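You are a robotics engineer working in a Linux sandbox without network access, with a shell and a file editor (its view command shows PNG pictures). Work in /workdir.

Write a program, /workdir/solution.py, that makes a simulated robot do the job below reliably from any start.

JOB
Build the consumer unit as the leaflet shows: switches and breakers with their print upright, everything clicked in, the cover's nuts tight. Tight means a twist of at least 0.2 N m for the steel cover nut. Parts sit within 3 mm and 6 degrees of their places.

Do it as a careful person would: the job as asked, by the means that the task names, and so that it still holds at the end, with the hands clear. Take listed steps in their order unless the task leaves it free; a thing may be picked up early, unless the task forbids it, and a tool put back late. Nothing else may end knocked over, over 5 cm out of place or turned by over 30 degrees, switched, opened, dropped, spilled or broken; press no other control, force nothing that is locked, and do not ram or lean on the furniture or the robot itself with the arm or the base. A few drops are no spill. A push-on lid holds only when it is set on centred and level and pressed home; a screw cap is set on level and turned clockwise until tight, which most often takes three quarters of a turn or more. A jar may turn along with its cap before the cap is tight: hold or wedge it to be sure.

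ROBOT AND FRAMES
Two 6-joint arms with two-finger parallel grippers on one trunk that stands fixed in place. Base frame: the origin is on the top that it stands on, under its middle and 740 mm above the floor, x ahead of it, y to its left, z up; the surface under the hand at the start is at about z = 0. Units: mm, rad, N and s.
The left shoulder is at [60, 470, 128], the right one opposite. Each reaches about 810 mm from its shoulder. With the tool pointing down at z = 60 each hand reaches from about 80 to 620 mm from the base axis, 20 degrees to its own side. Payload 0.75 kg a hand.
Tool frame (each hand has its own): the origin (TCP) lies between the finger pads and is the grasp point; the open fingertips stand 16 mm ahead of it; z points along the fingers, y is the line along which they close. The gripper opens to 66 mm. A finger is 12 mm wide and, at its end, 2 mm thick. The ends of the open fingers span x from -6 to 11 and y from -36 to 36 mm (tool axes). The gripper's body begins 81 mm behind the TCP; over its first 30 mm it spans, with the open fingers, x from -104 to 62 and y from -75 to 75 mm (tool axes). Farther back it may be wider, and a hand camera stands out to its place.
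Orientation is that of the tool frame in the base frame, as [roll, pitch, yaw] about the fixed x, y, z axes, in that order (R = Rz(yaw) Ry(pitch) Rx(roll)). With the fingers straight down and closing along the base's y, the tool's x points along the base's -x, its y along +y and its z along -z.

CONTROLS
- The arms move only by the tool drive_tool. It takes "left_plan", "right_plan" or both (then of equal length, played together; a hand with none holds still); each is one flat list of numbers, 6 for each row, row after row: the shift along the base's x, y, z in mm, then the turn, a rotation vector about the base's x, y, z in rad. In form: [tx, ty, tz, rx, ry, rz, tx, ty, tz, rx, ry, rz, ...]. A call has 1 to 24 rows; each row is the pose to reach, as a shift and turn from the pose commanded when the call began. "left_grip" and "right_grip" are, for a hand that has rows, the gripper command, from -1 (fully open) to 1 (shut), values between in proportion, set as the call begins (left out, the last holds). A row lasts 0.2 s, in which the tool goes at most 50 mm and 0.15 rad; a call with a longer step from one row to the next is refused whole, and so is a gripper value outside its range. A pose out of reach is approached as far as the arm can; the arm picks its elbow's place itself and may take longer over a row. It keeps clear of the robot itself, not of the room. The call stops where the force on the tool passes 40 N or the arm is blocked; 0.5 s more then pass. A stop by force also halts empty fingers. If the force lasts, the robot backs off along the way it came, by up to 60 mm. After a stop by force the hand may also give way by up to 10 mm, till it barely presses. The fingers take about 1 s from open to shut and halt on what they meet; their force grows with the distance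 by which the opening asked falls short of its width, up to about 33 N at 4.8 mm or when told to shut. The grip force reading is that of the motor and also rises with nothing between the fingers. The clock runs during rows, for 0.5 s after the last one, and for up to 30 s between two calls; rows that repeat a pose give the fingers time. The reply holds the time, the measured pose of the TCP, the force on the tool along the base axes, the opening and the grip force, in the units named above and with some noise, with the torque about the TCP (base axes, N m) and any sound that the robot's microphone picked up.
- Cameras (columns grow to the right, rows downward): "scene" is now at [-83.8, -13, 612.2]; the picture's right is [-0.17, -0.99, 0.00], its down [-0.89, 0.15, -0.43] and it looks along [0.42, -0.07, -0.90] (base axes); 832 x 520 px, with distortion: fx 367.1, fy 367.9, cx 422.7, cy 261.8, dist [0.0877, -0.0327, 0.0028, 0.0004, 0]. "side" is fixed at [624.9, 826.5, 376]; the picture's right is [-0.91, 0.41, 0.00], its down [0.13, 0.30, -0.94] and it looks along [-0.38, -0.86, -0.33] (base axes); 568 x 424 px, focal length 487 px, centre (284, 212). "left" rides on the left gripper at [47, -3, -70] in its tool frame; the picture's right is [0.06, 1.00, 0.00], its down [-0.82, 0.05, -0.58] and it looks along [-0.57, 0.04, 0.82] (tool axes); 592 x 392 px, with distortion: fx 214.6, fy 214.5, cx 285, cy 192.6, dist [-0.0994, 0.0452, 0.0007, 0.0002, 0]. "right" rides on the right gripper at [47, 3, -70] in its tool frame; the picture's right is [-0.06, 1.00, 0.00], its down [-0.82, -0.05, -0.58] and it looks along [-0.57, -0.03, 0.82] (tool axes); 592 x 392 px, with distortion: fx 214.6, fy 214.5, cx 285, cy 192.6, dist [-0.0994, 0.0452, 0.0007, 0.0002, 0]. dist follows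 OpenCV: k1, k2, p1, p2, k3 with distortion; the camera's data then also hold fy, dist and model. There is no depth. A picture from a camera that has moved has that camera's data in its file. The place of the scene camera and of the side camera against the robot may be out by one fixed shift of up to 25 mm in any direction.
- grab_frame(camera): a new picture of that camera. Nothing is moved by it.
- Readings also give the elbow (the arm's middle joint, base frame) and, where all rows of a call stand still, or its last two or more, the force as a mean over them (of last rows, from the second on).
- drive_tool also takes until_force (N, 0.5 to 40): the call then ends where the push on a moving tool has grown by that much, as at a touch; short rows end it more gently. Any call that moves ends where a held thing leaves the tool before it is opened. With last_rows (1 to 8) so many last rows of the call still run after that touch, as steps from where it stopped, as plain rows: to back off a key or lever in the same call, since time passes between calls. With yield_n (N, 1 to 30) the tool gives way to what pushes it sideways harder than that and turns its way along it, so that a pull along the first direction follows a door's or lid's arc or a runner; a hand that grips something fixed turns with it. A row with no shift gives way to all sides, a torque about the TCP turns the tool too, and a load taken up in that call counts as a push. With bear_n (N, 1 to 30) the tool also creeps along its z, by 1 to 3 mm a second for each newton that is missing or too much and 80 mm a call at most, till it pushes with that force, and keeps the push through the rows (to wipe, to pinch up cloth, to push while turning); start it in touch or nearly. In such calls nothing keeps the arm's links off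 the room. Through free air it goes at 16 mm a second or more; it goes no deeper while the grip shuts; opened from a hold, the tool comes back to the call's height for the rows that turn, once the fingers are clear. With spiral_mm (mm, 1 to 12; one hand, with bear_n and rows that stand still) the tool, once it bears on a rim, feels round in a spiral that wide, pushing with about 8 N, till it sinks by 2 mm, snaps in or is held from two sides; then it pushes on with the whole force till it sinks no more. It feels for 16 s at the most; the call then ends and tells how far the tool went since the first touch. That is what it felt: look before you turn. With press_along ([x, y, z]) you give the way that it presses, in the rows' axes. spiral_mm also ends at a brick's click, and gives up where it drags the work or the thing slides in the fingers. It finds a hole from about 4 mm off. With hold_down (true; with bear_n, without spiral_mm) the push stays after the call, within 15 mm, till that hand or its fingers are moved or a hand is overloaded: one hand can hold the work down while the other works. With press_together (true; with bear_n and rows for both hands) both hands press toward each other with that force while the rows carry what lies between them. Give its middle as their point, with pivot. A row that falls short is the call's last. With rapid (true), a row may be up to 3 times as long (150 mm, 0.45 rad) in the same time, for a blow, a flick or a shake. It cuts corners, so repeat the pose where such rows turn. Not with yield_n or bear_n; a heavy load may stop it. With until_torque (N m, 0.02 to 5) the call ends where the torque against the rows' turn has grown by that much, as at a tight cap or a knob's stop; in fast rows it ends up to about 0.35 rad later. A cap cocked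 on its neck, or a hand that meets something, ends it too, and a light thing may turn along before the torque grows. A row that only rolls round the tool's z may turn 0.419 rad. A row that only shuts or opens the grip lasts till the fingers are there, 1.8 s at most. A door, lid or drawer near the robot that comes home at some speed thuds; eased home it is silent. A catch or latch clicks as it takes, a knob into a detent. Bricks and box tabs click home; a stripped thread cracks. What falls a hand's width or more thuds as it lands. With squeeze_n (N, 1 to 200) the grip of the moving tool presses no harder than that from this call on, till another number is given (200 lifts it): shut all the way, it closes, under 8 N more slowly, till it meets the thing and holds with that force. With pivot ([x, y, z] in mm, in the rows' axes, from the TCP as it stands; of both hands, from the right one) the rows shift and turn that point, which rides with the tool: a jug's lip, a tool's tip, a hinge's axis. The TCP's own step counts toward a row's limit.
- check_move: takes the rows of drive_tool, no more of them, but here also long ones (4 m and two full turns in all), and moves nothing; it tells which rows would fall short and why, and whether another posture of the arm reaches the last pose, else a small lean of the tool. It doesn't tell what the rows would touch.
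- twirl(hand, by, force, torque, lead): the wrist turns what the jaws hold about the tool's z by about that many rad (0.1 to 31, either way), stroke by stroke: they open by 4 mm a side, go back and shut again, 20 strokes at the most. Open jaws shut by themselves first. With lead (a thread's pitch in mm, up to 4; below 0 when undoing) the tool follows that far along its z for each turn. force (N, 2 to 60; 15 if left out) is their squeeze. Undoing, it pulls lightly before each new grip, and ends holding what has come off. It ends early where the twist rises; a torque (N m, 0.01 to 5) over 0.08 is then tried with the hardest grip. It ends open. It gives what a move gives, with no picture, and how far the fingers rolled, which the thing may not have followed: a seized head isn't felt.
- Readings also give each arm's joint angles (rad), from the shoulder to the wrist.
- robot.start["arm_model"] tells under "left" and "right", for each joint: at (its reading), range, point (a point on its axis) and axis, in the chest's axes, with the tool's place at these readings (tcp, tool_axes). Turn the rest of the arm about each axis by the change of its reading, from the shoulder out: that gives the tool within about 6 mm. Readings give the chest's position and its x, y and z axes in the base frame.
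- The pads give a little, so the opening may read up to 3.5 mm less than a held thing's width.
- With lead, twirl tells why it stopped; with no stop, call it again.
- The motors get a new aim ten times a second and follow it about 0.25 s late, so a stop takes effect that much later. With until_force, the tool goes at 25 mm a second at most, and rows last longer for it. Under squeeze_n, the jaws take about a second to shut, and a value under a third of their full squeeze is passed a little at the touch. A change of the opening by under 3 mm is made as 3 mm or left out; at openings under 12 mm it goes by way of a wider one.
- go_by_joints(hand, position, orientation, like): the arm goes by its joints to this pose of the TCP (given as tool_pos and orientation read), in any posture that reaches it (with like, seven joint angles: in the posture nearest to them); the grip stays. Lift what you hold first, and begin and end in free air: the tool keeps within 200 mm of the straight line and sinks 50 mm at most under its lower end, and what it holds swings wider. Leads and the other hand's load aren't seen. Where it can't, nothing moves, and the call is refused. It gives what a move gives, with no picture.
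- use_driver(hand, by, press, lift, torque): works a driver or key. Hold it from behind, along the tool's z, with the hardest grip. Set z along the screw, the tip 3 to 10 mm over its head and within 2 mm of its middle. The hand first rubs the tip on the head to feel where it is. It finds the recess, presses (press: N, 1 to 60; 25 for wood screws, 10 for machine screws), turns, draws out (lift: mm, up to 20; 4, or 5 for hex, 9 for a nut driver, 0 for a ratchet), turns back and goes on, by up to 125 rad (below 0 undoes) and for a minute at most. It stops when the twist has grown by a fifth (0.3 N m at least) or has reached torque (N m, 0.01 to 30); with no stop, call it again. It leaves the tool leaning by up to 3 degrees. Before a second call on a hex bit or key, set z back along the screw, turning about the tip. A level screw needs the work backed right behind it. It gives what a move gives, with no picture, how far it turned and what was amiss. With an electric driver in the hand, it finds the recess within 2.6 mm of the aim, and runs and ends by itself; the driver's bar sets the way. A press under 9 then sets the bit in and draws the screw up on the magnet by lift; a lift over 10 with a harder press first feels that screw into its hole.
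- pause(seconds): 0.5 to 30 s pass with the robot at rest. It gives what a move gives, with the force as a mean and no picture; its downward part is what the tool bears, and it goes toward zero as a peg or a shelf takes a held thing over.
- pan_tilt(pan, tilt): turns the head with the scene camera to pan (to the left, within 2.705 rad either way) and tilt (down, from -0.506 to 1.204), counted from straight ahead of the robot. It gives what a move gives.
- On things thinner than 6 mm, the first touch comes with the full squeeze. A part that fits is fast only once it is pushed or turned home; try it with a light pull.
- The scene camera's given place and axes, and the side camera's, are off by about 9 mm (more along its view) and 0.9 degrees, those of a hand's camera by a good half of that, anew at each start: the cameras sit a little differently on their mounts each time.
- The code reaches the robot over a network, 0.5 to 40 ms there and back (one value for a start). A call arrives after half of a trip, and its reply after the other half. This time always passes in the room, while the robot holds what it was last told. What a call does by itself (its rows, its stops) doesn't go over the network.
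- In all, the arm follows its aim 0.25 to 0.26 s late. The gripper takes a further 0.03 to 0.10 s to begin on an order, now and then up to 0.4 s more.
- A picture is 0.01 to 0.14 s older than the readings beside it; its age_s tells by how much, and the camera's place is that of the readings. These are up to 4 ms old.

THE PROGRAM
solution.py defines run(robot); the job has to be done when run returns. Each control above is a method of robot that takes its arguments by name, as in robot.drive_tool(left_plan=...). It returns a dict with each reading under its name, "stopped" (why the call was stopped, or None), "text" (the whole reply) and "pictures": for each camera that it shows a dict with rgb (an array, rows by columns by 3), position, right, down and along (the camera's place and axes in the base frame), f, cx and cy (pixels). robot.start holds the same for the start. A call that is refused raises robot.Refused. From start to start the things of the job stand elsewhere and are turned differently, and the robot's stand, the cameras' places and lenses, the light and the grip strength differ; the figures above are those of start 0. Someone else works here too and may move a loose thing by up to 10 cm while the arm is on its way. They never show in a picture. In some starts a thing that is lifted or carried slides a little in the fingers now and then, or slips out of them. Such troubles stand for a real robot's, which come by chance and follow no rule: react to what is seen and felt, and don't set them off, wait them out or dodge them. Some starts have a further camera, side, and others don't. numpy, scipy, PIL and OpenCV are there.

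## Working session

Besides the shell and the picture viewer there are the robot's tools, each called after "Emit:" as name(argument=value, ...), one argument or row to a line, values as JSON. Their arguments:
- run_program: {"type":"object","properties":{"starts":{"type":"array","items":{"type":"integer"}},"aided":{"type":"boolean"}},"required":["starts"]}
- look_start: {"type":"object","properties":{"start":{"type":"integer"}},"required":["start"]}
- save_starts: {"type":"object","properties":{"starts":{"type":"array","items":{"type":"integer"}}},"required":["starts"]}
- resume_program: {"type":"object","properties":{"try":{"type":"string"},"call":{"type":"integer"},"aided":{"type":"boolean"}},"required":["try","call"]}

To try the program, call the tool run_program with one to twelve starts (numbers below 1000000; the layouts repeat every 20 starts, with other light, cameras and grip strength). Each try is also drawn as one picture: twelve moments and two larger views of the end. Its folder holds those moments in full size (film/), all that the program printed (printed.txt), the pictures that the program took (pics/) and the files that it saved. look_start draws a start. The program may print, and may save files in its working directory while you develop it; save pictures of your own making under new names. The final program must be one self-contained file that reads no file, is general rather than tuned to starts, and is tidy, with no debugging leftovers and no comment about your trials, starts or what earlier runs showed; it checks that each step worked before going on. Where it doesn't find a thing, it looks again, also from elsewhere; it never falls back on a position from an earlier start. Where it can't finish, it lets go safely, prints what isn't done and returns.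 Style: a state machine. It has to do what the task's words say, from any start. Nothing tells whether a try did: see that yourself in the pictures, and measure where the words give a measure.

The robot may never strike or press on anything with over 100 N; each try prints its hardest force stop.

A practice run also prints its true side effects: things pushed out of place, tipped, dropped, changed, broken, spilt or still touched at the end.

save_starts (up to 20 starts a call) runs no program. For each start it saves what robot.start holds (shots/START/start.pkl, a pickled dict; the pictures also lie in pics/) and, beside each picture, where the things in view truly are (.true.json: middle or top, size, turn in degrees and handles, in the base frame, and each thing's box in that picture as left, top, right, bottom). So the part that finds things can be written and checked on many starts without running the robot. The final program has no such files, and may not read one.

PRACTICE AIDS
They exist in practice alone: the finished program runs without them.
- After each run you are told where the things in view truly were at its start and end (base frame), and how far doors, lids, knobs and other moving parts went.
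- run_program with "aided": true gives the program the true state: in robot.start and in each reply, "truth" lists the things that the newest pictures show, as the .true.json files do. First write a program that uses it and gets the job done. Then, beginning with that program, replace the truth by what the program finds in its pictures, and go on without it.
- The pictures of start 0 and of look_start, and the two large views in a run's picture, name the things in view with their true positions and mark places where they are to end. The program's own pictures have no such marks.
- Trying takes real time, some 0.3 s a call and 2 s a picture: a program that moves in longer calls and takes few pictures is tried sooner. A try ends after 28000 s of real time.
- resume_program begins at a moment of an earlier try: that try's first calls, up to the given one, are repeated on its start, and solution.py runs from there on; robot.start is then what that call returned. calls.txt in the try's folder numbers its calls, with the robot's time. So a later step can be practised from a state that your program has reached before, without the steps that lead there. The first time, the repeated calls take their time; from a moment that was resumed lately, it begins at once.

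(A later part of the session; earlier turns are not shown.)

```bash
cd /workdir; wc -l src/*.py; cat src/j_job.py
```

```text
   127 src/a_geometry.py
   159 src/b_solids.py
    73 src/c0_arm.py
    69 src/c1_gripper.py
    90 src/c2_parts.py
   139 src/c3_kinds.py
   347 src/d_vision.py
   108 src/e_belief.py
   358 src/f_view.py
   143 src/g_room.py
   164 src/h_plan.py
   337 src/i_arm.py
   482 src/j_job.py
  2596 total


# ---------------------------------------------------------------- the job

HEAD_AIMS = ((0.0, 1.0), (0.3, 0.95), (-0.3, 0.95))
SWEEP = np.array([(x, y, 0) for y in (0, 230, -230, 420, -420) for x in (380, 200, 550)])
PRESSES = (20, 28, 35, 46)
STROKE, NUT_OPENING, TIGHT = 2.78, 32.5, 0.42
PATIENCE = 110


class Job:
    """The state machine: each state is a method that does one thing and returns the next state.

    spent counts the states that the step at hand has gone through.
    """

    def __init__(self, robot):
        self.scene = Scene()
        self.rig = Rig(robot, self.scene)
        self.part = self.in_the_way = self.move = None
        self.seating = self.tight = False
        self.last_seen = TABLE.mean(0)
        self.spent = collections.Counter()

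    def run(self):
        state = self.prepare
        while state:
            self.spent[state.__name__] += 1
            if self.spent.total() > PATIENCE or self.spent['prepare'] > 6 or self.spent['search'] > 6:
                state = self.give_up
            try:
                state = state()
            except (Setback, np.linalg.LinAlgError) as setback:
                print(f'Setback: {setback}')
                state = self.recover

    @property
    def wanted(self):
        return self.scene.steps[0][0]

    @property
    def holder(self):
        return next((arm for arm in self.rig.arms if arm.held), None)

    @property
    def clicked(self):
        """Whether the part is at its seat and was heard to click in."""
        return self.seating and self.part.kind.entry.clicks and self.rig.heard_click

    @property
    def on_stud(self):
        """Whether the part is a nut that no hand carries and that may have caught the thread."""
        return self.part.kind is NUT and not self.holder and self.is_in(self.part)

    # Finding things

    def prepare(self):
        """Clears the head's view, and finds the mat, the base and the parts in it."""
        scene = self.scene
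        for arm in self.rig.arms:
            arm.jump(arm.home)
        view = self.rig.overview(HEAD_AIMS[(self.spent['prepare'] - 1) % len(HEAD_AIMS)])
        if not scene.bench and (sighting := view.find_bench()):
            scene.bench = view.adopt(sighting)
        if not scene.bench or not (sighting := next(view.find([BASE], TABLE.mean(0), 620), None)):
            return self.prepare
        scene.base = view.adopt(sighting)
        view.take_stock(TABLE.mean(0), 620, False)
        return self.choose

    def calibrate(self):
        """Lets a hand find its fingers and the base, which ties its camera and its arm to the rest."""
        arm, base = next(arm for arm in self.rig.arms if not arm.calibrated), self.scene.base
        for distance in (190, 150, 220):
            self.rig.aim_at(base.middle - 30 * UP, distance, [arm])
            if self.rig.look(arm).track(base):
                arm.calibrated = True
                return self.choose
        raise Setback(f'the {arm.side} hand does not see the base')

    def survey(self):
        """Looks from the head for what has been moved, or is still missing."""
        scene = self.scene
        if self.spent['recover'] > 1:
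            self.rig.park()
        view = self.rig.overview()
        for thing in scene.things:
            if not thing.parent and (view.surface(thing).match < 0.7 or thing is scene.base and self.spent['recover']):
                view.follow_up(thing)
        view.take_stock(TABLE.mean(0), 620, True)
        return self.plan if self.holder else self.choose

    def choose(self):
        """Takes a part for the next step, leaving its like to the last seat of that kind; else one that may be it."""
        scene = self.scene
        if not all(arm.calibrated for arm in self.rig.arms):
            return self.calibrate
        self.in_the_way = None
        parts = [part for part in scene.parts if part.kind is self.wanted] or [
            part for part in scene.parts if part.kind in FAMILY[self.wanted] and not part.vantages
            and (scene.missing(part.kind) < 0 or self.spent['search'] > 1)]
        if all(part.misses > 1 + self.spent['search'] for part in parts):
            return self.search
        seats = [scene.base.pose @ seat for kind, seat in scene.steps if kind is self.wanted]
        self.part = min(parts, key=lambda part: (not self.is_in(part), part.misses // 2,
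                                                 part.middle @ (seats[-1] - seats[0])[:3, 3]))
        return self.inspect

    def search(self):
        """Looks for a missing part, in turn from the head and with the hands all over the table."""
        kind, scene, rig = self.wanted, self.scene, self.rig
        if self.spent['search'] % 2:
            rig.park()
            rig.overview().take_stock(TABLE.mean(0), 620, True)
            return self.choose
        seat, missing = scene.base.pose @ scene.steps[0][1], scene.missing(kind)
        view = rig.look(rig.aim_at(seat[:3, 3], 130, rig.arms))
        view.follow_up(scene.base)
        sighting = Sighting(view, kind, shifted(seat, 3 * UP), spread(5, 10), view.placed(), tries=3)
        if sighting.good and sighting.fit.match > 0.8:
            scene.parts.append(view.adopt(sighting))
        for spot in [np.append(self.last_seen[:2], 0), *sorted(SWEEP, key=lambda spot: norm(spot[:2] - self.last_seen[:2]))]:
            if scene.missing(kind) < missing:
                break
            rig.look(rig.aim_at(spot, 160, rig.arms)).take_stock(spot, 170, True)
        return self.choose

    def inspect(self):
        """Has a close look at the part and at what stands round it, and more looks if that leaves doubt."""
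        part, scene = self.part, self.scene
        arm = self.rig.aim_at(part.middle, 65 + 0.7 * part.kind.shape.radius, self.rig.arms,
                              functools.partial(scene.blindness, part))
        view, eye = self.rig.look(arm), arm.camera.pose[:3, 3]
        part.vantages.append(eye)
        if not view.find_again(part, 20) and not view.find_again(part, 130):
            if len(part.vantages) % 2:
                return self.inspect
            self.lose(part)
            return self.choose
        for other in scene.things:
            if other is not part and norm(other.middle - part.middle) < 70 + other.kind.shape.radius:
                view.follow_up(other)
        if part.untold(eye) > 0.12 and len(part.vantages) < 3:
            return self.inspect
        return self.plan

    def lose(self, part):
        self.last_seen = part.middle
        self.scene.parts.remove(part)

    # Moving a part

    def next_move(self, seat):
        setbacks = self.spent['recover'] + self.part.misses // 2
        for least in (1.0, -1.5):
            if move := Planner(self.scene, self.rig.arms, self.part, seat, least, setbacks, self.on_stud).next_move():
                return move
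        return None

    def plan(self):
        """Finds the next move toward the seat; for a wrong part in the hand, or one in the way, toward a free spot."""
        part = self.part
        if part.kind is not self.wanted and not self.holder and part is not self.in_the_way:
            return self.choose
        self.move = self.next_move(self.scene.steps[0][1] if part.kind is self.wanted else None)
        if self.move:
            return getattr(self, self.move.action)
        if self.holder or part is self.in_the_way:
            raise Setback(f'no way was found to move the {part.kind.name}')
        return self.make_room

    def make_room(self):
        """Turns to one of the nearest neighbours of a part that can't be gripped."""
        beads = apply(self.part.pose, self.part.kind.beads)
        gaps = {other: other.kind.shape.distance(apply(inverse(other.pose), beads)).min()
                for other in self.scene.parts if other is not self.part}
        near = sorted((other for other in gaps if gaps[other] < 50), key=gaps.get)
        if not near or self.spent['make_room'] % 3 == 1:
            raise Setback(f'no way was found to move the {self.part.kind.name}')
        self.part = self.in_the_way = near[self.spent['make_room'] // 3 % len(near)]
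        return self.inspect

    def pick(self):
        (_, arm, grip, station, _), part, rig = self.move, self.part, self.rig
        part.local = station.at
        rig.travel(arm, station.empty.path[-1])
        part.misses += 1
        if not self.spot(arm):
            return self.inspect
        stays = self.on_stud
        station = Station(rig.room(arm, part), arm.side, part.kind, part.pose, grip, station.least - 1, not stays)
        if np.isinf(station.cost) or stays and np.isinf(grip.seating):
            return self.plan
        self.grasp(arm, grip, station.opening)
        if stays or self.is_in(part) and np.isfinite(grip.seating):
            self.move, self.seating = self.move._replace(station=station), True
            return self.regrip if part.kind is NUT else self.press
        arm.follow(np.vstack([arm.q, station.laden.path[1:]]), 12)
        self.watch(arm)
        return self.plan

    def spot(self, arm):
        """Measures the part from a hand, with the base if it is in there, and tells whether it showed."""
        view = self.rig.look(arm)
        if self.scene.over_base(self.part.kind, self.part.pose):
            self.scene.base.loosen(spread((1, 1, 0), (0, 0, 0.4)))
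            view.track(self.scene.base, NUDGE)
        return view.track(self.part, spread(4, 8) if self.part.parent else NUDGE)

    def grasp(self, arm, grip, opening):
        """Brings the open fingers round the part, under the camera's eye, and shuts them."""
        part, tool = self.part, grip.tool
        before = shifted(tool, -(reach_in(part.kind, tool) + 4) * tool[:3, 2])
        arm.jaws(opening)
        arm.glide([part.pose @ before])
        if not self.rig.look(arm).track(part, NUDGE):
            raise Setback(f'the {part.kind.name} is not where it was')
        arm.align(arm.tool, part.pose @ before, sizes((2.5, 1.5, 4), 2.5), 3)
        arm.glide([part.pose @ shifted(tool, -3 * tool[:3, 2])])
        self.rig.look(arm).track(part, NUDGE)
        arm.align(arm.tool, part.pose @ tool, sizes((1.0, 1.2, 1.3), 1.5))
        arm.jaws(0)
        if not -4.5 < arm.opening - grip.width < 3:
            raise Setback(f'the fingers shut to {arm.opening} mm on the {part.kind.name}')
        held = inverse(arm.tool.pose) @ part.pose
        held = pose(rot_between(held[:3, :3] @ tool[:3, 1], Y)) @ shifted(held, -Y * apply(held, tool[:3, 3])[1])
        self.rig.other(arm).held = None
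        part.put(held, spread((1.5, 0.5, 1.5), (1.5, 4, 1.5)), arm.tool)
        arm.held, arm.grip, part.misses = part, grip, 0

    def watch(self, arm):
        """Checks that the part is still in the fingers, measures how it sits there, and returns the view."""
        part, view = arm.held, self.rig.look(arm)
        about_tips = lever(part.local[:3, 3] - TIP)
        part.loosen(about_tips @ spread((0.5, 0.1, 0.5), (0.3, 1.5, 0.3)) @ about_tips.T)
        if arm.emptied:
            raise Setback(f'the {part.kind.name} has left the fingers')
        seen = any(view.track(part, about_tips @ spread((5, 0.5, 5), (3, swing, 3)) @ about_tips.T) for swing in (10, 30))
        part.misses = 0 if seen else part.misses + 1
        return view

    def let_go(self, arm, opening):
        """Opens the fingers and draws them off the part."""
        part = self.part
        arm.held = None
        arm.jaws(opening)
        way = Exit(self.rig.room(arm, part), arm.side, part.kind, part.pose, arm.tool.pose, arm.opening, False)
        if way.path is None:
            arm.glide([shifted(arm.tool.pose, -40 * arm.tool.pose[:3, 2])])
        else:
            arm.follow(way.path, 12)

    def set_down(self):
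        (_, arm, _, station, _), part, at = self.move, self.part, self.move.station.at
        self.rig.travel(arm, station.laden.path[-1])
        self.watch(arm)
        if self.has_slid():
            return self.plan
        arm.glide([shifted(at, 6 * UP) @ inverse(part.local)])
        arm.align(part, shifted(at, 6 * UP), sizes((5, 5, 3), (1.5, 1.5, 180)), 3)
        if arm.lower(part, shifted(at, -2 * UP)) > 7:
            raise Setback(f'the {part.kind.name} does not come down')
        part.put(*self.scene.laid(part.kind, at[:3, :3], part.middle, 3, 4))
        self.in_the_way = None
        self.let_go(arm, station.opening)
        return self.plan if self.rig.look(arm).track(part, NUDGE) else self.inspect

    def has_slid(self):
        """Whether the part sits so differently in the fingers that the planned move no longer holds."""
        return (np.abs(difference(inverse(self.part.local), self.move.grip.tool)) > sizes(4, 6)).any()

    def hand_over(self):
        giver, (_, taker, grip, _, _), part, rig = self.move.arm, self.move.taker, self.part, self.rig
        rig.travel(giver, joints_for(giver.side, self.move.station.tool))
        self.watch(giver)
        station = Station(rig.room(taker, part), taker.side, part.kind, part.pose, grip, 1.0, lifts=False)
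        if np.isinf(station.cost):
            raise Setback(f'the {taker.side} hand has no room to take the {part.kind.name}')
        rig.travel(taker, station.empty.path[-1])
        if not rig.look(taker).track(part):
            raise Setback(f'the {taker.side} hand does not see the {part.kind.name}')
        self.grasp(taker, grip, station.opening)
        self.let_go(giver, giver.grip.width + 12)
        self.watch(taker)
        return self.plan

    # Building it in

    def seat_of(self, part):
        """The pose in the base, among those that look the same, at which a part would be seated."""
        seats, local = self.scene.steps[0][1] @ part.kind.same, inverse(self.scene.base.pose) @ part.pose
        return seats[(seats[:, :3, :3] * local[:3, :3]).sum((1, 2)).argmax()]

    def off_seat(self, part):
        """The step from its seat to where a part is, in the base's axes."""
        step = difference(inverse(self.scene.base.pose) @ part.pose, self.seat_of(part))
        return step * (1, 1, 1, 1, 1, not part.kind.round)

    def is_in(self, part):
        """Whether a part is inside what guides it to its seat."""
        step, limits = self.off_seat(part), sizes((4, 4, 99), 7) * (2 if part.kind.round else 1)
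        return part.kind is self.wanted and step[2] < part.kind.entry.inside and (np.abs(step) < limits).all()

    def over_seat(self, offset):
        """The held part's pose at an offset from its seat."""
        return self.scene.base.pose @ shifted(self.seat_of(self.part), offset + X * self.part.kind.entry.aside)

    def find_seat(self, arm):
        """Measures the held part and the base in one picture, and returns the view."""
        base, view = self.scene.base, self.watch(arm)
        base.loosen(spread((0.3, 0.3, 0), (0, 0, 0.1)))
        if not view.track(base, NUDGE):
            raise Setback('the base is not where it was')
        if self.part.misses > 1:
            arm.grip = arm.grip._replace(seating=np.inf)
        if self.part.misses:
            raise Setback(f'the {self.part.kind.name} is not made out in the fingers')
        return view

    def seat(self):
        """Brings the part over its seat, making sure once more that it is the right one and the right way round."""
        arm, part = self.move.arm, self.part
        self.rig.travel(arm, self.move.station.laden.path[-1])
        view = self.find_seat(arm)
        if part.kind.flips:
            known = view.sight(part)
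            best = view.best_way_round(view.sight(part, in_doubt=True), part)
            if best.good and best.merit > known.merit + 0.15 * abs(known.merit):
                part.kind, part.local = best.kind, inverse(arm.tool.pose) @ best.pose
                arm.grip = arm.grip._replace(tool=inverse(part.local))
                return self.plan
        if self.has_slid():
            return self.plan
        aside, low = 6 * X * (part.kind in MODULES), part.kind.entry.meets + 6
        heights = (max(self.off_seat(part)[2] - 10, low + 5), low)
        arm.glide([self.over_seat(aside + height * UP) @ inverse(part.local) for height in heights])
        self.seating, self.rig.heard_click = True, False
        return self.insert

    def insert(self):
        """Lines the part up just above what guides it in and lowers it; each new attempt aims a little differently."""
        arm, part, attempt = self.move.arm, self.part, self.spent['insert'] - 1
        entry, stray = part.kind.entry, rot_z(2.4 * attempt) @ Y * min(attempt, 1)
        for _ in range(3):
            self.find_seat(arm)
            before = arm.linkage.q
            arm.align(part, self.over_seat(stray + (entry.meets + 3) * UP), entry.tolerance)
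            if norm(arm.linkage.q - before) < 0.02:
                break
        if entry.meets < 10 or arm.lower(part, self.over_seat(stray + (entry.meets - 6) * UP)) < 4:
            arm.lower(part, self.over_seat(stray - 2.5 * UP))
        if self.clicked:
            return self.press
        self.find_seat(arm)
        if not self.is_in(part):
            return self.lift
        return self.regrip if part.kind is NUT else self.press

    def lift(self):
        """Lifts a part that did not go in, to try again; every third time it is gripped anew."""
        arm, part = self.move.arm, self.part
        arm.glide([shifted(arm.tool.pose, (part.kind.entry.meets + 4 - min(self.off_seat(part)[2], 4)) * UP)], 5, False)
        if self.spent['lift'] % 3 and np.isfinite(arm.actual_grip().seating):
            return self.insert
        arm.grip = arm.grip._replace(seating=np.inf)
        raise Setback(f'the {part.kind.name} does not go into its seat')

    def press(self):
        """Presses the part home, harder and harder till it clicks or gives way to the side.

        One that should click and doesn't is in turn left there to be gripped anew, and lifted out.
        """
        arm, part = self.move.arm, self.part
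        start, force = self.off_seat(part), 0
        for wanted in PRESSES if part.kind.entry.clicks else PRESSES[:1]:
            force += np.clip(wanted - arm.force[2], 0, 16) if force else wanted
            if self.clicked or arm.bear(force) or norm((self.off_seat(part) - start)[:2]) > 3:
                break
        arm.bear(2)
        return self.release if self.clicked or self.spent['press'] % 2 or not part.kind.entry.clicks else self.lift

    def regrip(self):
        """Leaves the nut on its stud, turns the wrist back, and takes the nut anew, square and well down."""
        arm, part = self.move.arm, self.part
        arm.bear(0)
        arm.held = None
        part.put(shifted(self.seat_of(part), max(self.off_seat(part)[2], 0) * UP), spread((0.4, 0.4, 1.2), 1), self.scene.base)
        arm.jaws(NUT_OPENING)
        self.square_up(arm, sizes((2, 2, 3), (3, 3, 180)))
        arm.roll(-STROKE)
        if self.spot(arm) and not self.is_in(part):
            raise Setback('the nut is not on its stud')
        self.square_up(arm, sizes((1, 1, 1.3), (1.5, 1.5, 180)))
        arm.jaws(0)
        if arm.emptied:
            raise Setback('the fingers have missed the nut')
        return self.tighten

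    def square_up(self, arm, tolerance):
        """Centres the open fingers on the stud, at the nut's height."""
        nut = self.scene.base.pose @ shifted(self.seat_of(self.part), self.off_seat(self.part)[2] * UP)
        tools = nut @ NUT.same @ NUT.grips[0].tool
        arm.align(arm.tool, tools[(tools[:, :3, 0] @ arm.tool.pose[:3, 0]).argmax()], tolerance, 4)

    def tighten(self):
        """Gives the nut a stroke, a slow one if it is nearly down; the wrist's torque tells when it is tight."""
        arm, down = self.move.arm, self.off_seat(self.part)[2] < 3
        arm.bear(3.5)
        for angle in (0, STROKE):
            if (arm.roll(angle, 0.12 if down else 0.4, until_torque=0.2) or arm.twist > 0.3) and arm.wring(TIGHT):
                self.tight = down
                return self.release
            if arm.emptied:
                raise Setback('the fingers have slipped off the nut')
        self.part.local = shifted(self.part.local, -STROKE / pi * UP)
        return self.regrip

    def release(self):
        part, seat = self.part, self.seat_of(self.part)
        part.put(seat, spread(2, 3), self.scene.base)
        self.let_go(self.move.arm, NUT_OPENING if part.kind is NUT else self.move.station.opening)
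        return self.check

    def check(self):
        """Ticks the step off if the part has clicked in or is screwed down or, unless it should click, is seen in its seat."""
        part, scene = self.part, self.scene
        seen = self.spot(self.move.arm) and (np.abs(self.off_seat(part)) < sizes((3, 3, 3.5), 6)).all()
        if not (self.clicked if part.kind.entry.clicks else self.tight or seen):
            raise Setback(f'the {part.kind.name} is not home')
        scene.build_in(part)
        self.spent.clear()
        self.part, self.seating, self.tight, self.rig.heard_click = None, False, False, False
        for part in scene.parts:
            part.vantages.clear()
        return self.survey if scene.steps else self.finish

    # When things go wrong, and at the end

    def recover(self):
        """Gets the hands clear, so that the step can be taken up again from what is seen."""
        if not self.scene.base:
            return self.prepare
        if self.clicked or self.tight:
            return self.release if self.holder else self.check
        if self.part and self.part.parent is self.scene.base:
            self.part.put(self.part.pose, spread(3, 3))
        if arm := self.holder:
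            arm.jaws(0)
            if arm.emptied:
                arm.held = None
                self.lose(self.part)
        for arm in sorted(self.rig.arms, key=lambda arm: bool(arm.held)):
            self.rig.withdraw(arm)
        self.seating = False
        return self.survey

    def give_up(self):
        """Sets down what a hand holds, and tells what is not done."""
        for _ in range(3):
            with contextlib.suppress(Setback):
                if self.holder:
                    self.rig.withdraw(self.holder)
                    self.move = self.next_move(None)
                    if self.move:
                        getattr(self, self.move.action)()
        with contextlib.suppress(Setback):
            if arm := self.holder:
                arm.lower(arm.held, arm.held.kind.resting(arm.held.pose[:3, :3], arm.held.middle, 0))
                self.let_go(arm, OPEN)
        print('Not done:', ', '.join(kind.name for kind, _ in self.scene.steps))
        return self.finish()

    def finish(self):
        with contextlib.suppress(Setback):
            if self.scene.base:
                self.rig.park()
        return None


def run(robot):
    Job(robot).run()
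```

```bash
cd /workdir; cat src/i_arm.py
```

```text
# ---------------------------------------------------------------- driving the arms

STIFFNESS = np.array([43, 265, 227, 78, 37, 10.4])
RUB, RUB_PER_LOAD = np.array([4.5, 3.5, 2.5, 5, 3.7, 6.7]) / 1000, np.array([0, 1.5, 2.2, 0, 0, 0]) / 1000
AIM_NOISE = 0.0025
WOBBLE = spread(1.2, 0.35)
SUBSETS = np.array(list(itertools.product((0, 1), repeat=6)))


class Setback(Exception):
    """Something did not go as it should."""


class Lag:
    """How far an arm's joints trail their aims, by their load and by friction; learnt as they move."""

    def __init__(self):
        self.gains = np.tile([0.0, 1.0, 1.0], (6, 1))
        self.doubt = np.tile(np.diag([0.002, 0.2, 0.3]) ** 2, (6, 1, 1))

    @staticmethod
    def terms(loads, way):
        return np.column_stack([np.ones(6), -0.75 * loads / STIFFNESS, (RUB + RUB_PER_LOAD * np.abs(loads)) * way])

    def at(self, loads, way):
        return (self.terms(loads, way) * self.gains).sum(1)

    def learn(self, loads, way, lag):
        terms, surprise = self.terms(loads, way), np.clip(lag - self.at(loads, way), -0.01, 0.01)
        for j in np.flatnonzero(np.abs(way) > 0.9):
            self.doubt[j] += np.diag([0.0003, 0.005, 0.02]) ** 2
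            across = self.doubt[j] @ terms[j]
            gain = across / (terms[j] @ across + AIM_NOISE ** 2)
            self.gains[j] += gain * surprise[j]
            self.doubt[j] -= np.outer(gain, across)


class Arm:
    """An arm with its gripper and camera. Its joint angles q are those that give the tool's true pose.

    It is adrift after a stop, which leaves it unclear what it was last told.
    """

    def __init__(self, rig, side):
        belief, start = rig.scene.belief, rig.robot.start
        self.rig, self.side, self.lag = rig, side, Lag()
        self.held = self.grip = self.commanded = None
        self.calibrated = self.shut = self.adrift = False
        self.linkage = Linkage(belief, side)
        self.wobble = Frame(belief, np.eye(4), WOBBLE, self.linkage)
        self.tool = Frame(belief, np.eye(4), spread(1.2, 0.35), self.wobble)
        self.read(start)
        mount = inverse(self.reading) @ camera_pose(start['pictures'][side])
        into = lever(np.zeros(3), mount[:3, :3])
        self.camera = Camera(belief, side, mount, into @ spread((5, 5, 9), 0.5) @ into.T, self.tool)
        self.home = joints_for(side, pose(pointing(0), SHOULDERS[side] * (5, 1, 1.8)))

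    @property
    def q(self):
        return joints_for(self.side, self.tool.pose)

    @property
    def emptied(self):
        """Whether the fingers have shut farther than the grip on the part allows."""
        return self.opening < self.grip.width - 5

    def read(self, reply):
        self.opening, self.force = reply[f'{self.side}_gripper_width'], np.array(reply[f'{self.side}_force'])
        self.reading = pose(Rotation.from_euler('xyz', reply[f'{self.side}_orientation']).as_matrix(),
                            reply[f'{self.side}_tool_pos'])
        self.twist = -self.reading[:3, 2] @ reply[f'{self.side}_ft_torque']
        q = joints_for(self.side, self.reading)
        moved = norm(q - self.linkage.q)
        self.linkage.read(q)
        if moved > 0.005:
            kept = math.exp(-moved / 2)
            self.wobble.local = blend(np.eye(4), self.wobble.local, kept)
            self.wobble.belief.fade(self.wobble, kept, WOBBLE * (1 - kept ** 2) + spread(0.15, 0.05))

    def beads(self):
        hand = hand_beads(round(self.opening))
        return np.vstack([hand, carried(self.held.kind, self.held.local)]) if self.held else hand

    def shapes(self):
        posture = self.linkage.posture
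        return [(HAND_SHAPE, self.tool.pose), (fingers(self.opening), self.tool.pose),
                (FOREARM_SHAPE, pose(posture.forearm, posture.elbow)),
                (UPPER_ARM_SHAPE, pose(posture.upper_arm, posture.shoulder))]

    def actual_grip(self):
        """The grip as the part truly sits in the fingers; it won't do for seating if the part has slid far."""
        tool = inverse(self.held.local)
        slid = norm(apply(tool, TIP) - apply(self.grip.tool, TIP)) > 9 or tool[2, 2] > -0.62
        return Grip(tool, self.grip.width, np.inf if slid else self.grip.seating)

    def send(self, poses, turn=0.145, **options):
        """Commands the tool's readings through poses, a row each, and tells why it stopped short if it did."""
        rows, last = [], self.commanded
        for T in poses:
            step = difference(T, last)
            count = math.ceil(max(norm(step[:3]) / 49, norm(step[3:]) / turn, 0.5))
            rows, last = rows + [nudged(last, step * (i + 1) / count) for i in range(count)], T
        while rows:
            plan = [difference(T, self.commanded) for T in rows[:24]]
            plan = list(itertools.takewhile(lambda row: norm(row[3:]) < 2.85, plan))
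            reply = self.rig.call('drive_tool', **{f'{self.side}_plan': np.ravel(plan).tolist()}, **options)
            if reply['stopped']:
                self.commanded, self.adrift = Posture(self.side, self.resting_aim()).tool, True
                return reply['stopped']
            self.commanded, rows = rows[len(plan) - 1], rows[len(plan):]
        return None

    def resting_aim(self, way=0.0):
        """The aim that keeps the joints where they stand."""
        return self.linkage.q + self.lag.at(self.linkage.loads, way)

    def moor(self):
        """Settles what the arm was last told, if a stop has left that unclear."""
        if self.adrift:
            with contextlib.suppress(Setback):
                self.jump(joints_for(self.side, self.commanded))

    def drive(self, readings, ways, free=True):
        """Drives the joints through readings, aiming past them by their lag."""
        self.moor()
        aims = [q + self.lag.at(Posture(self.side, q).loads(), way) for q, way in zip(readings, ways)]
        if stopped := self.send(Posture(self.side, aims + aims[-1:]).tool):
            raise Setback(f'the {self.side} arm stopped: {stopped}')
        if free and not self.adrift:
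            if norm(difference(Posture(self.side, readings[-1]).tool, self.reading)[:3]) > 14:
                raise Setback(f'the {self.side} arm is held up')
            self.lag.learn(self.linkage.loads, ways[-1], aims[-1] - self.linkage.q)

    def readings_for(self, tools):
        q = joints_for(self.side, tools @ inverse(self.wobble.local @ self.tool.local))
        return q - [self.linkage.offsets(Posture(self.side, row).loads()) for row in q]

    def jump(self, q):
        """Goes straight to joint readings, which also settles what the arm was last told."""
        T, sign = Posture(self.side, q).tool, -np.sign(SHOULDERS[self.side][1])
        self.rig.call('go_by_joints', hand=self.side, position=T[:3, 3].tolist(),
                      orientation=Rotation.from_matrix(T[:3, :3]).as_euler('xyz').tolist(),
                      like=np.insert(q * (sign, 1, 1, sign, 1, sign), 2, 0).tolist())
        self.commanded, self.adrift = T, False

    def follow(self, path, pace, free=True):
        """Follows joint angles at a pace in mm a row, given for each of them, easing in and out."""
        lengths = norm(np.diff(path, axis=0) * levers(self.side, path), axis=1)
        steps = np.array([difference(B, A) for A, B in itertools.pairwise(Posture(self.side, path).tool)])
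        time = np.append(0, np.cumsum(1e-6 + np.max([lengths / np.broadcast_to(pace, len(path))[1:],
                                                     norm(steps[:, :3], axis=1) / 43, norm(steps[:, 3:], axis=1) / 0.13], 0)))
        shares = np.cumsum([0.5] + [1] * max(0, math.ceil(time[-1] - 1.12)) + [0.5, 0.12])
        rows = np.column_stack([np.interp(shares / shares[-1] * time[-1], time, q) for q in path.T])
        readings = self.readings_for(Posture(self.side, rows).tool)
        steps = np.diff([self.linkage.q, *readings], axis=0)
        steps[-1] += steps[-2]
        self.drive(readings, np.clip(steps / 0.002, -1, 1), free)

    def glide(self, goals, pace=12, free=True):
        """Moves the tool along straight lines to one pose after another."""
        line = [self.tool.pose]
        for goal in goals:
            line += [blend(line[-1], goal, share) for share in np.linspace(0, 1, 9)[1:]]
        path = joints_for(self.side, np.array(line))
        if leeway(path).min() < -0.15:
            raise Setback(f'the {self.side} arm can not go there')
        self.follow(path, pace, free)

    def align(self, frame, goal, tolerance, tries=6):
        """Nudges a frame that rides on the tool to a pose, by the fewest joints that will do."""
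        weights = lever(np.zeros(3), goal[:3, :3].T) / tolerance[:, None]
        for _ in range(tries):
            error = weights @ difference(goal, frame.pose)
            if np.abs(error).max() < 1:
                break
            slopes = weights @ self.linkage.posture.jacobian(frame.pose[:3, 3]) * SUBSETS[1:, None]
            steps = np.linalg.solve(slopes.transpose(0, 2, 1) @ slopes + 100 * np.eye(6), (error @ slopes)[..., None])
            left = ((error - (slopes @ steps)[..., 0]) ** 2).sum(1) + (slopes ** 2).sum((1, 2)) * AIM_NOISE ** 2 / 2
            if left.min() > 0.75 * error @ error:
                break
            step = steps[left.argmin(), :, 0]
            self.drive([self.linkage.q + step], [np.sign(step)])
        return np.abs(weights @ difference(goal, frame.pose)).max()

    def lower(self, frame, goal):
        """Lowers a frame that rides on the tool to a pose till it rests on something, and tells how far short it is."""
        above = difference(frame.pose, goal)[2]
        for height in np.linspace(above, 0, math.ceil(above / 7) + 1)[1:]:
            for _ in range(2):
                self.glide([shifted(goal, height * UP) @ inverse(frame.local)], 4, False)
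                if (above := difference(frame.pose, goal)[2]) < height + 4:
                    break
            else:
                break
        return above

    def bear(self, force):
        """Aims the joints, from where they stand, so that they push what the fingers hold down with a force."""
        self.moor()
        point = self.held.middle if self.held else apply(self.tool.pose, TIP * Z)
        torques = -force * self.linkage.posture.jacobian(point)[2] / 1000
        aims = self.resting_aim(0.5 * np.tanh(torques / 0.3)) + torques / STIFFNESS
        return self.send([blend(self.commanded, Posture(self.side, aims).tool, share) for share in (0.5, 1, 1)])

    def roll(self, to, pace=0.4, **options):
        """Turns the wrist alone to an angle, and tells why it stopped short if it did."""
        start = joints_for(self.side, self.commanded)[5]
        angles = np.linspace(0, to - start, math.ceil(abs(to - start) / pace) + 1)[1:]
        return self.send([self.commanded @ pose(rot_z(angle)) for angle in angles], 0.41, **options)

    def wring(self, twist):
        """Turns the wrist on in small steps till its torque reads that much, and tells whether it came to that."""
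        for _ in range(10):
            step = min((twist - self.twist) / STIFFNESS[5], 0.05) + 0.015
            self.roll(min(joints_for(self.side, self.commanded)[5] + step, 3.05))
            if self.twist > twist or self.emptied:
                break
        return self.twist > twist and not self.emptied

    def jaws(self, opening):
        self.shut = opening == 0
        self.send([self.commanded], **{f'{self.side}_grip': 1 - 2 * min(opening, OPEN) / OPEN})


class Rig:
    """The robot's controls, with what they tell kept up to date."""

    def __init__(self, robot, scene):
        self.robot, self.scene, self.heard_click = robot, scene, False
        self.arms = [Arm(self, side) for side in SHOULDERS]
        self.head = Camera(scene.belief, 'scene', np.eye(4), spread(16, 1))

    def call(self, control, **arguments):
        try:
            reply = getattr(self.robot, control)(**arguments)
        except self.robot.Refused as refusal:
            raise Setback(f'{control} was refused: {refusal}')
        if control != 'grab_frame':
            for arm in self.arms:
                arm.read(reply)
        self.heard_click |= any(line.startswith('heard:') and ('snap' in line or 'click' in line)
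                                for line in reply['text'].splitlines())
        return reply

    def other(self, arm):
        return self.arms[arm is self.arms[0]]

    def room(self, arm, without=None):
        """What an arm has to keep clear of."""
        other = self.other(arm)
        return Room.of(self.scene, without or arm.held).with_arm(Posture(other.side, other.q), other.opening)

    def travel(self, arm, goal):
        """Takes an arm to joint angles by a way that keeps clear, after the other arm has made room."""
        other = self.other(arm)
        if not other.held and goal is not arm.home and norm(other.q - other.home) > 0.2:
            self.travel(other, other.home)
        room, beads = self.room(arm), arm.beads()
        corners = route(room, arm.side, arm.q, goal, beads)
        if corners is None:
            raise Setback(f'the {arm.side} arm finds no clear way')
        path = sampled(arm.side, corners, 14)
        arm.follow(path, np.clip(2 * room.clearance(*beads_at(arm.side, path, beads)) - 5, 12, 55))

    def park(self):
        for arm in self.arms:
            if norm(arm.q - arm.home) > 0.2:
                self.travel(arm, arm.home)

    def withdraw(self, arm):
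        """Takes a hand away from whatever it is near: upward with its part, or backward without it if that sticks."""
        arm.moor()
        if arm.held and self.hemmed_in(arm):
            with contextlib.suppress(Setback):
                arm.glide([shifted(arm.tool.pose, 50 * UP)], 8, False)
            if arm.adrift:
                arm.held.put(arm.held.pose, spread(5, 5))
                arm.held = None
        if not arm.held:
            if arm.shut and arm.opening > 3:
                arm.jaws(arm.opening + 10)
            for way in [-arm.tool.pose[:3, 2], UP] * self.hemmed_in(arm):
                with contextlib.suppress(Setback):
                    return arm.glide([shifted(arm.tool.pose, 50 * way)], 8, False)

    def hemmed_in(self, arm):
        return bool(self.room(arm).clearance(*beads_at(arm.side, arm.q[None], arm.beads()))[0] < 15)

    def aim_at(self, point, distance, arms, blindness=lambda eye: 0):
        """Points the handiest of these arms at a point, from a distance, and returns it."""
        tools = np.array([pose(R, point - R @ (-0.2 * distance, 0, distance)) for R in (
            pointing(facing, lean) for facing in np.arange(12) * pi / 6 for lean in (0, 0.3, 0.6, 0.9))])
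        options = []
        for arm in arms:
            q = joints_for(arm.side, tools)
            costs = strain(arm.side, tools, MAT_TOP) + 0.15 * norm(q - arm.q, axis=1)
            options += [(cost + blindness((tool @ arm.camera.local)[:3, 3]), arm, goal)
                        for cost, tool, goal in zip(costs, tools, q) if np.isfinite(cost)]
        for _, arm, goal in sorted(options, key=lambda option: option[0]):
            if Room.of(self.scene, None).clearance(*beads_at(arm.side, goal[None], hand_beads(OPEN)))[0] > 22:
                self.travel(arm, goal)
                if arm.opening < OPEN - 3:
                    arm.jaws(OPEN)
                return arm
        if distance > 300:
            raise Setback('no hand can look there')
        return self.aim_at(point, distance + 40, arms, blindness)

    def shoot(self, camera):
        return self.call('grab_frame', camera=camera.name)['pictures'][camera.name]

    def overview(self, aim=None):
        """A view from the head, after turning it to a pan and tilt if these are given."""
        if aim:
            self.call('pan_tilt', pan=aim[0], tilt=aim[1])
        shot, robot = self.shoot(self.head), [shape for arm in self.arms for shape in arm.shapes()]
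        if aim:
            self.head.put(camera_pose(shot), spread(16, 1))
            view = View(self.scene, self.head, shot, robot)
            self.head.balance(view.picture.colours(view.over_table()))
        return View(self.scene, self.head, shot, robot)

    def look(self, arm):
        """A view from a hand; until it is calibrated, its fingers and its colour cast are found in it first."""
        shot, robot = self.shoot(arm.camera), self.other(arm).shapes()
        view = View(self.scene, arm.camera, shot, robot)
        if not arm.calibrated:
            fit = find_fingers(view.picture, arm.opening, inverse(arm.camera.local))
            if fit.match > 0.6:
                view.take(arm.tool, fit)
            arm.camera.balance(view.picture.colours(view.over_table()))
            view = View(self.scene, arm.camera, shot, robot)
        into = inverse(arm.camera.local)
        view.picture.blank_out(view.picture.covered([apply(into, c) for c, _ in finger_solids(arm.opening)], 3))
        return view
```

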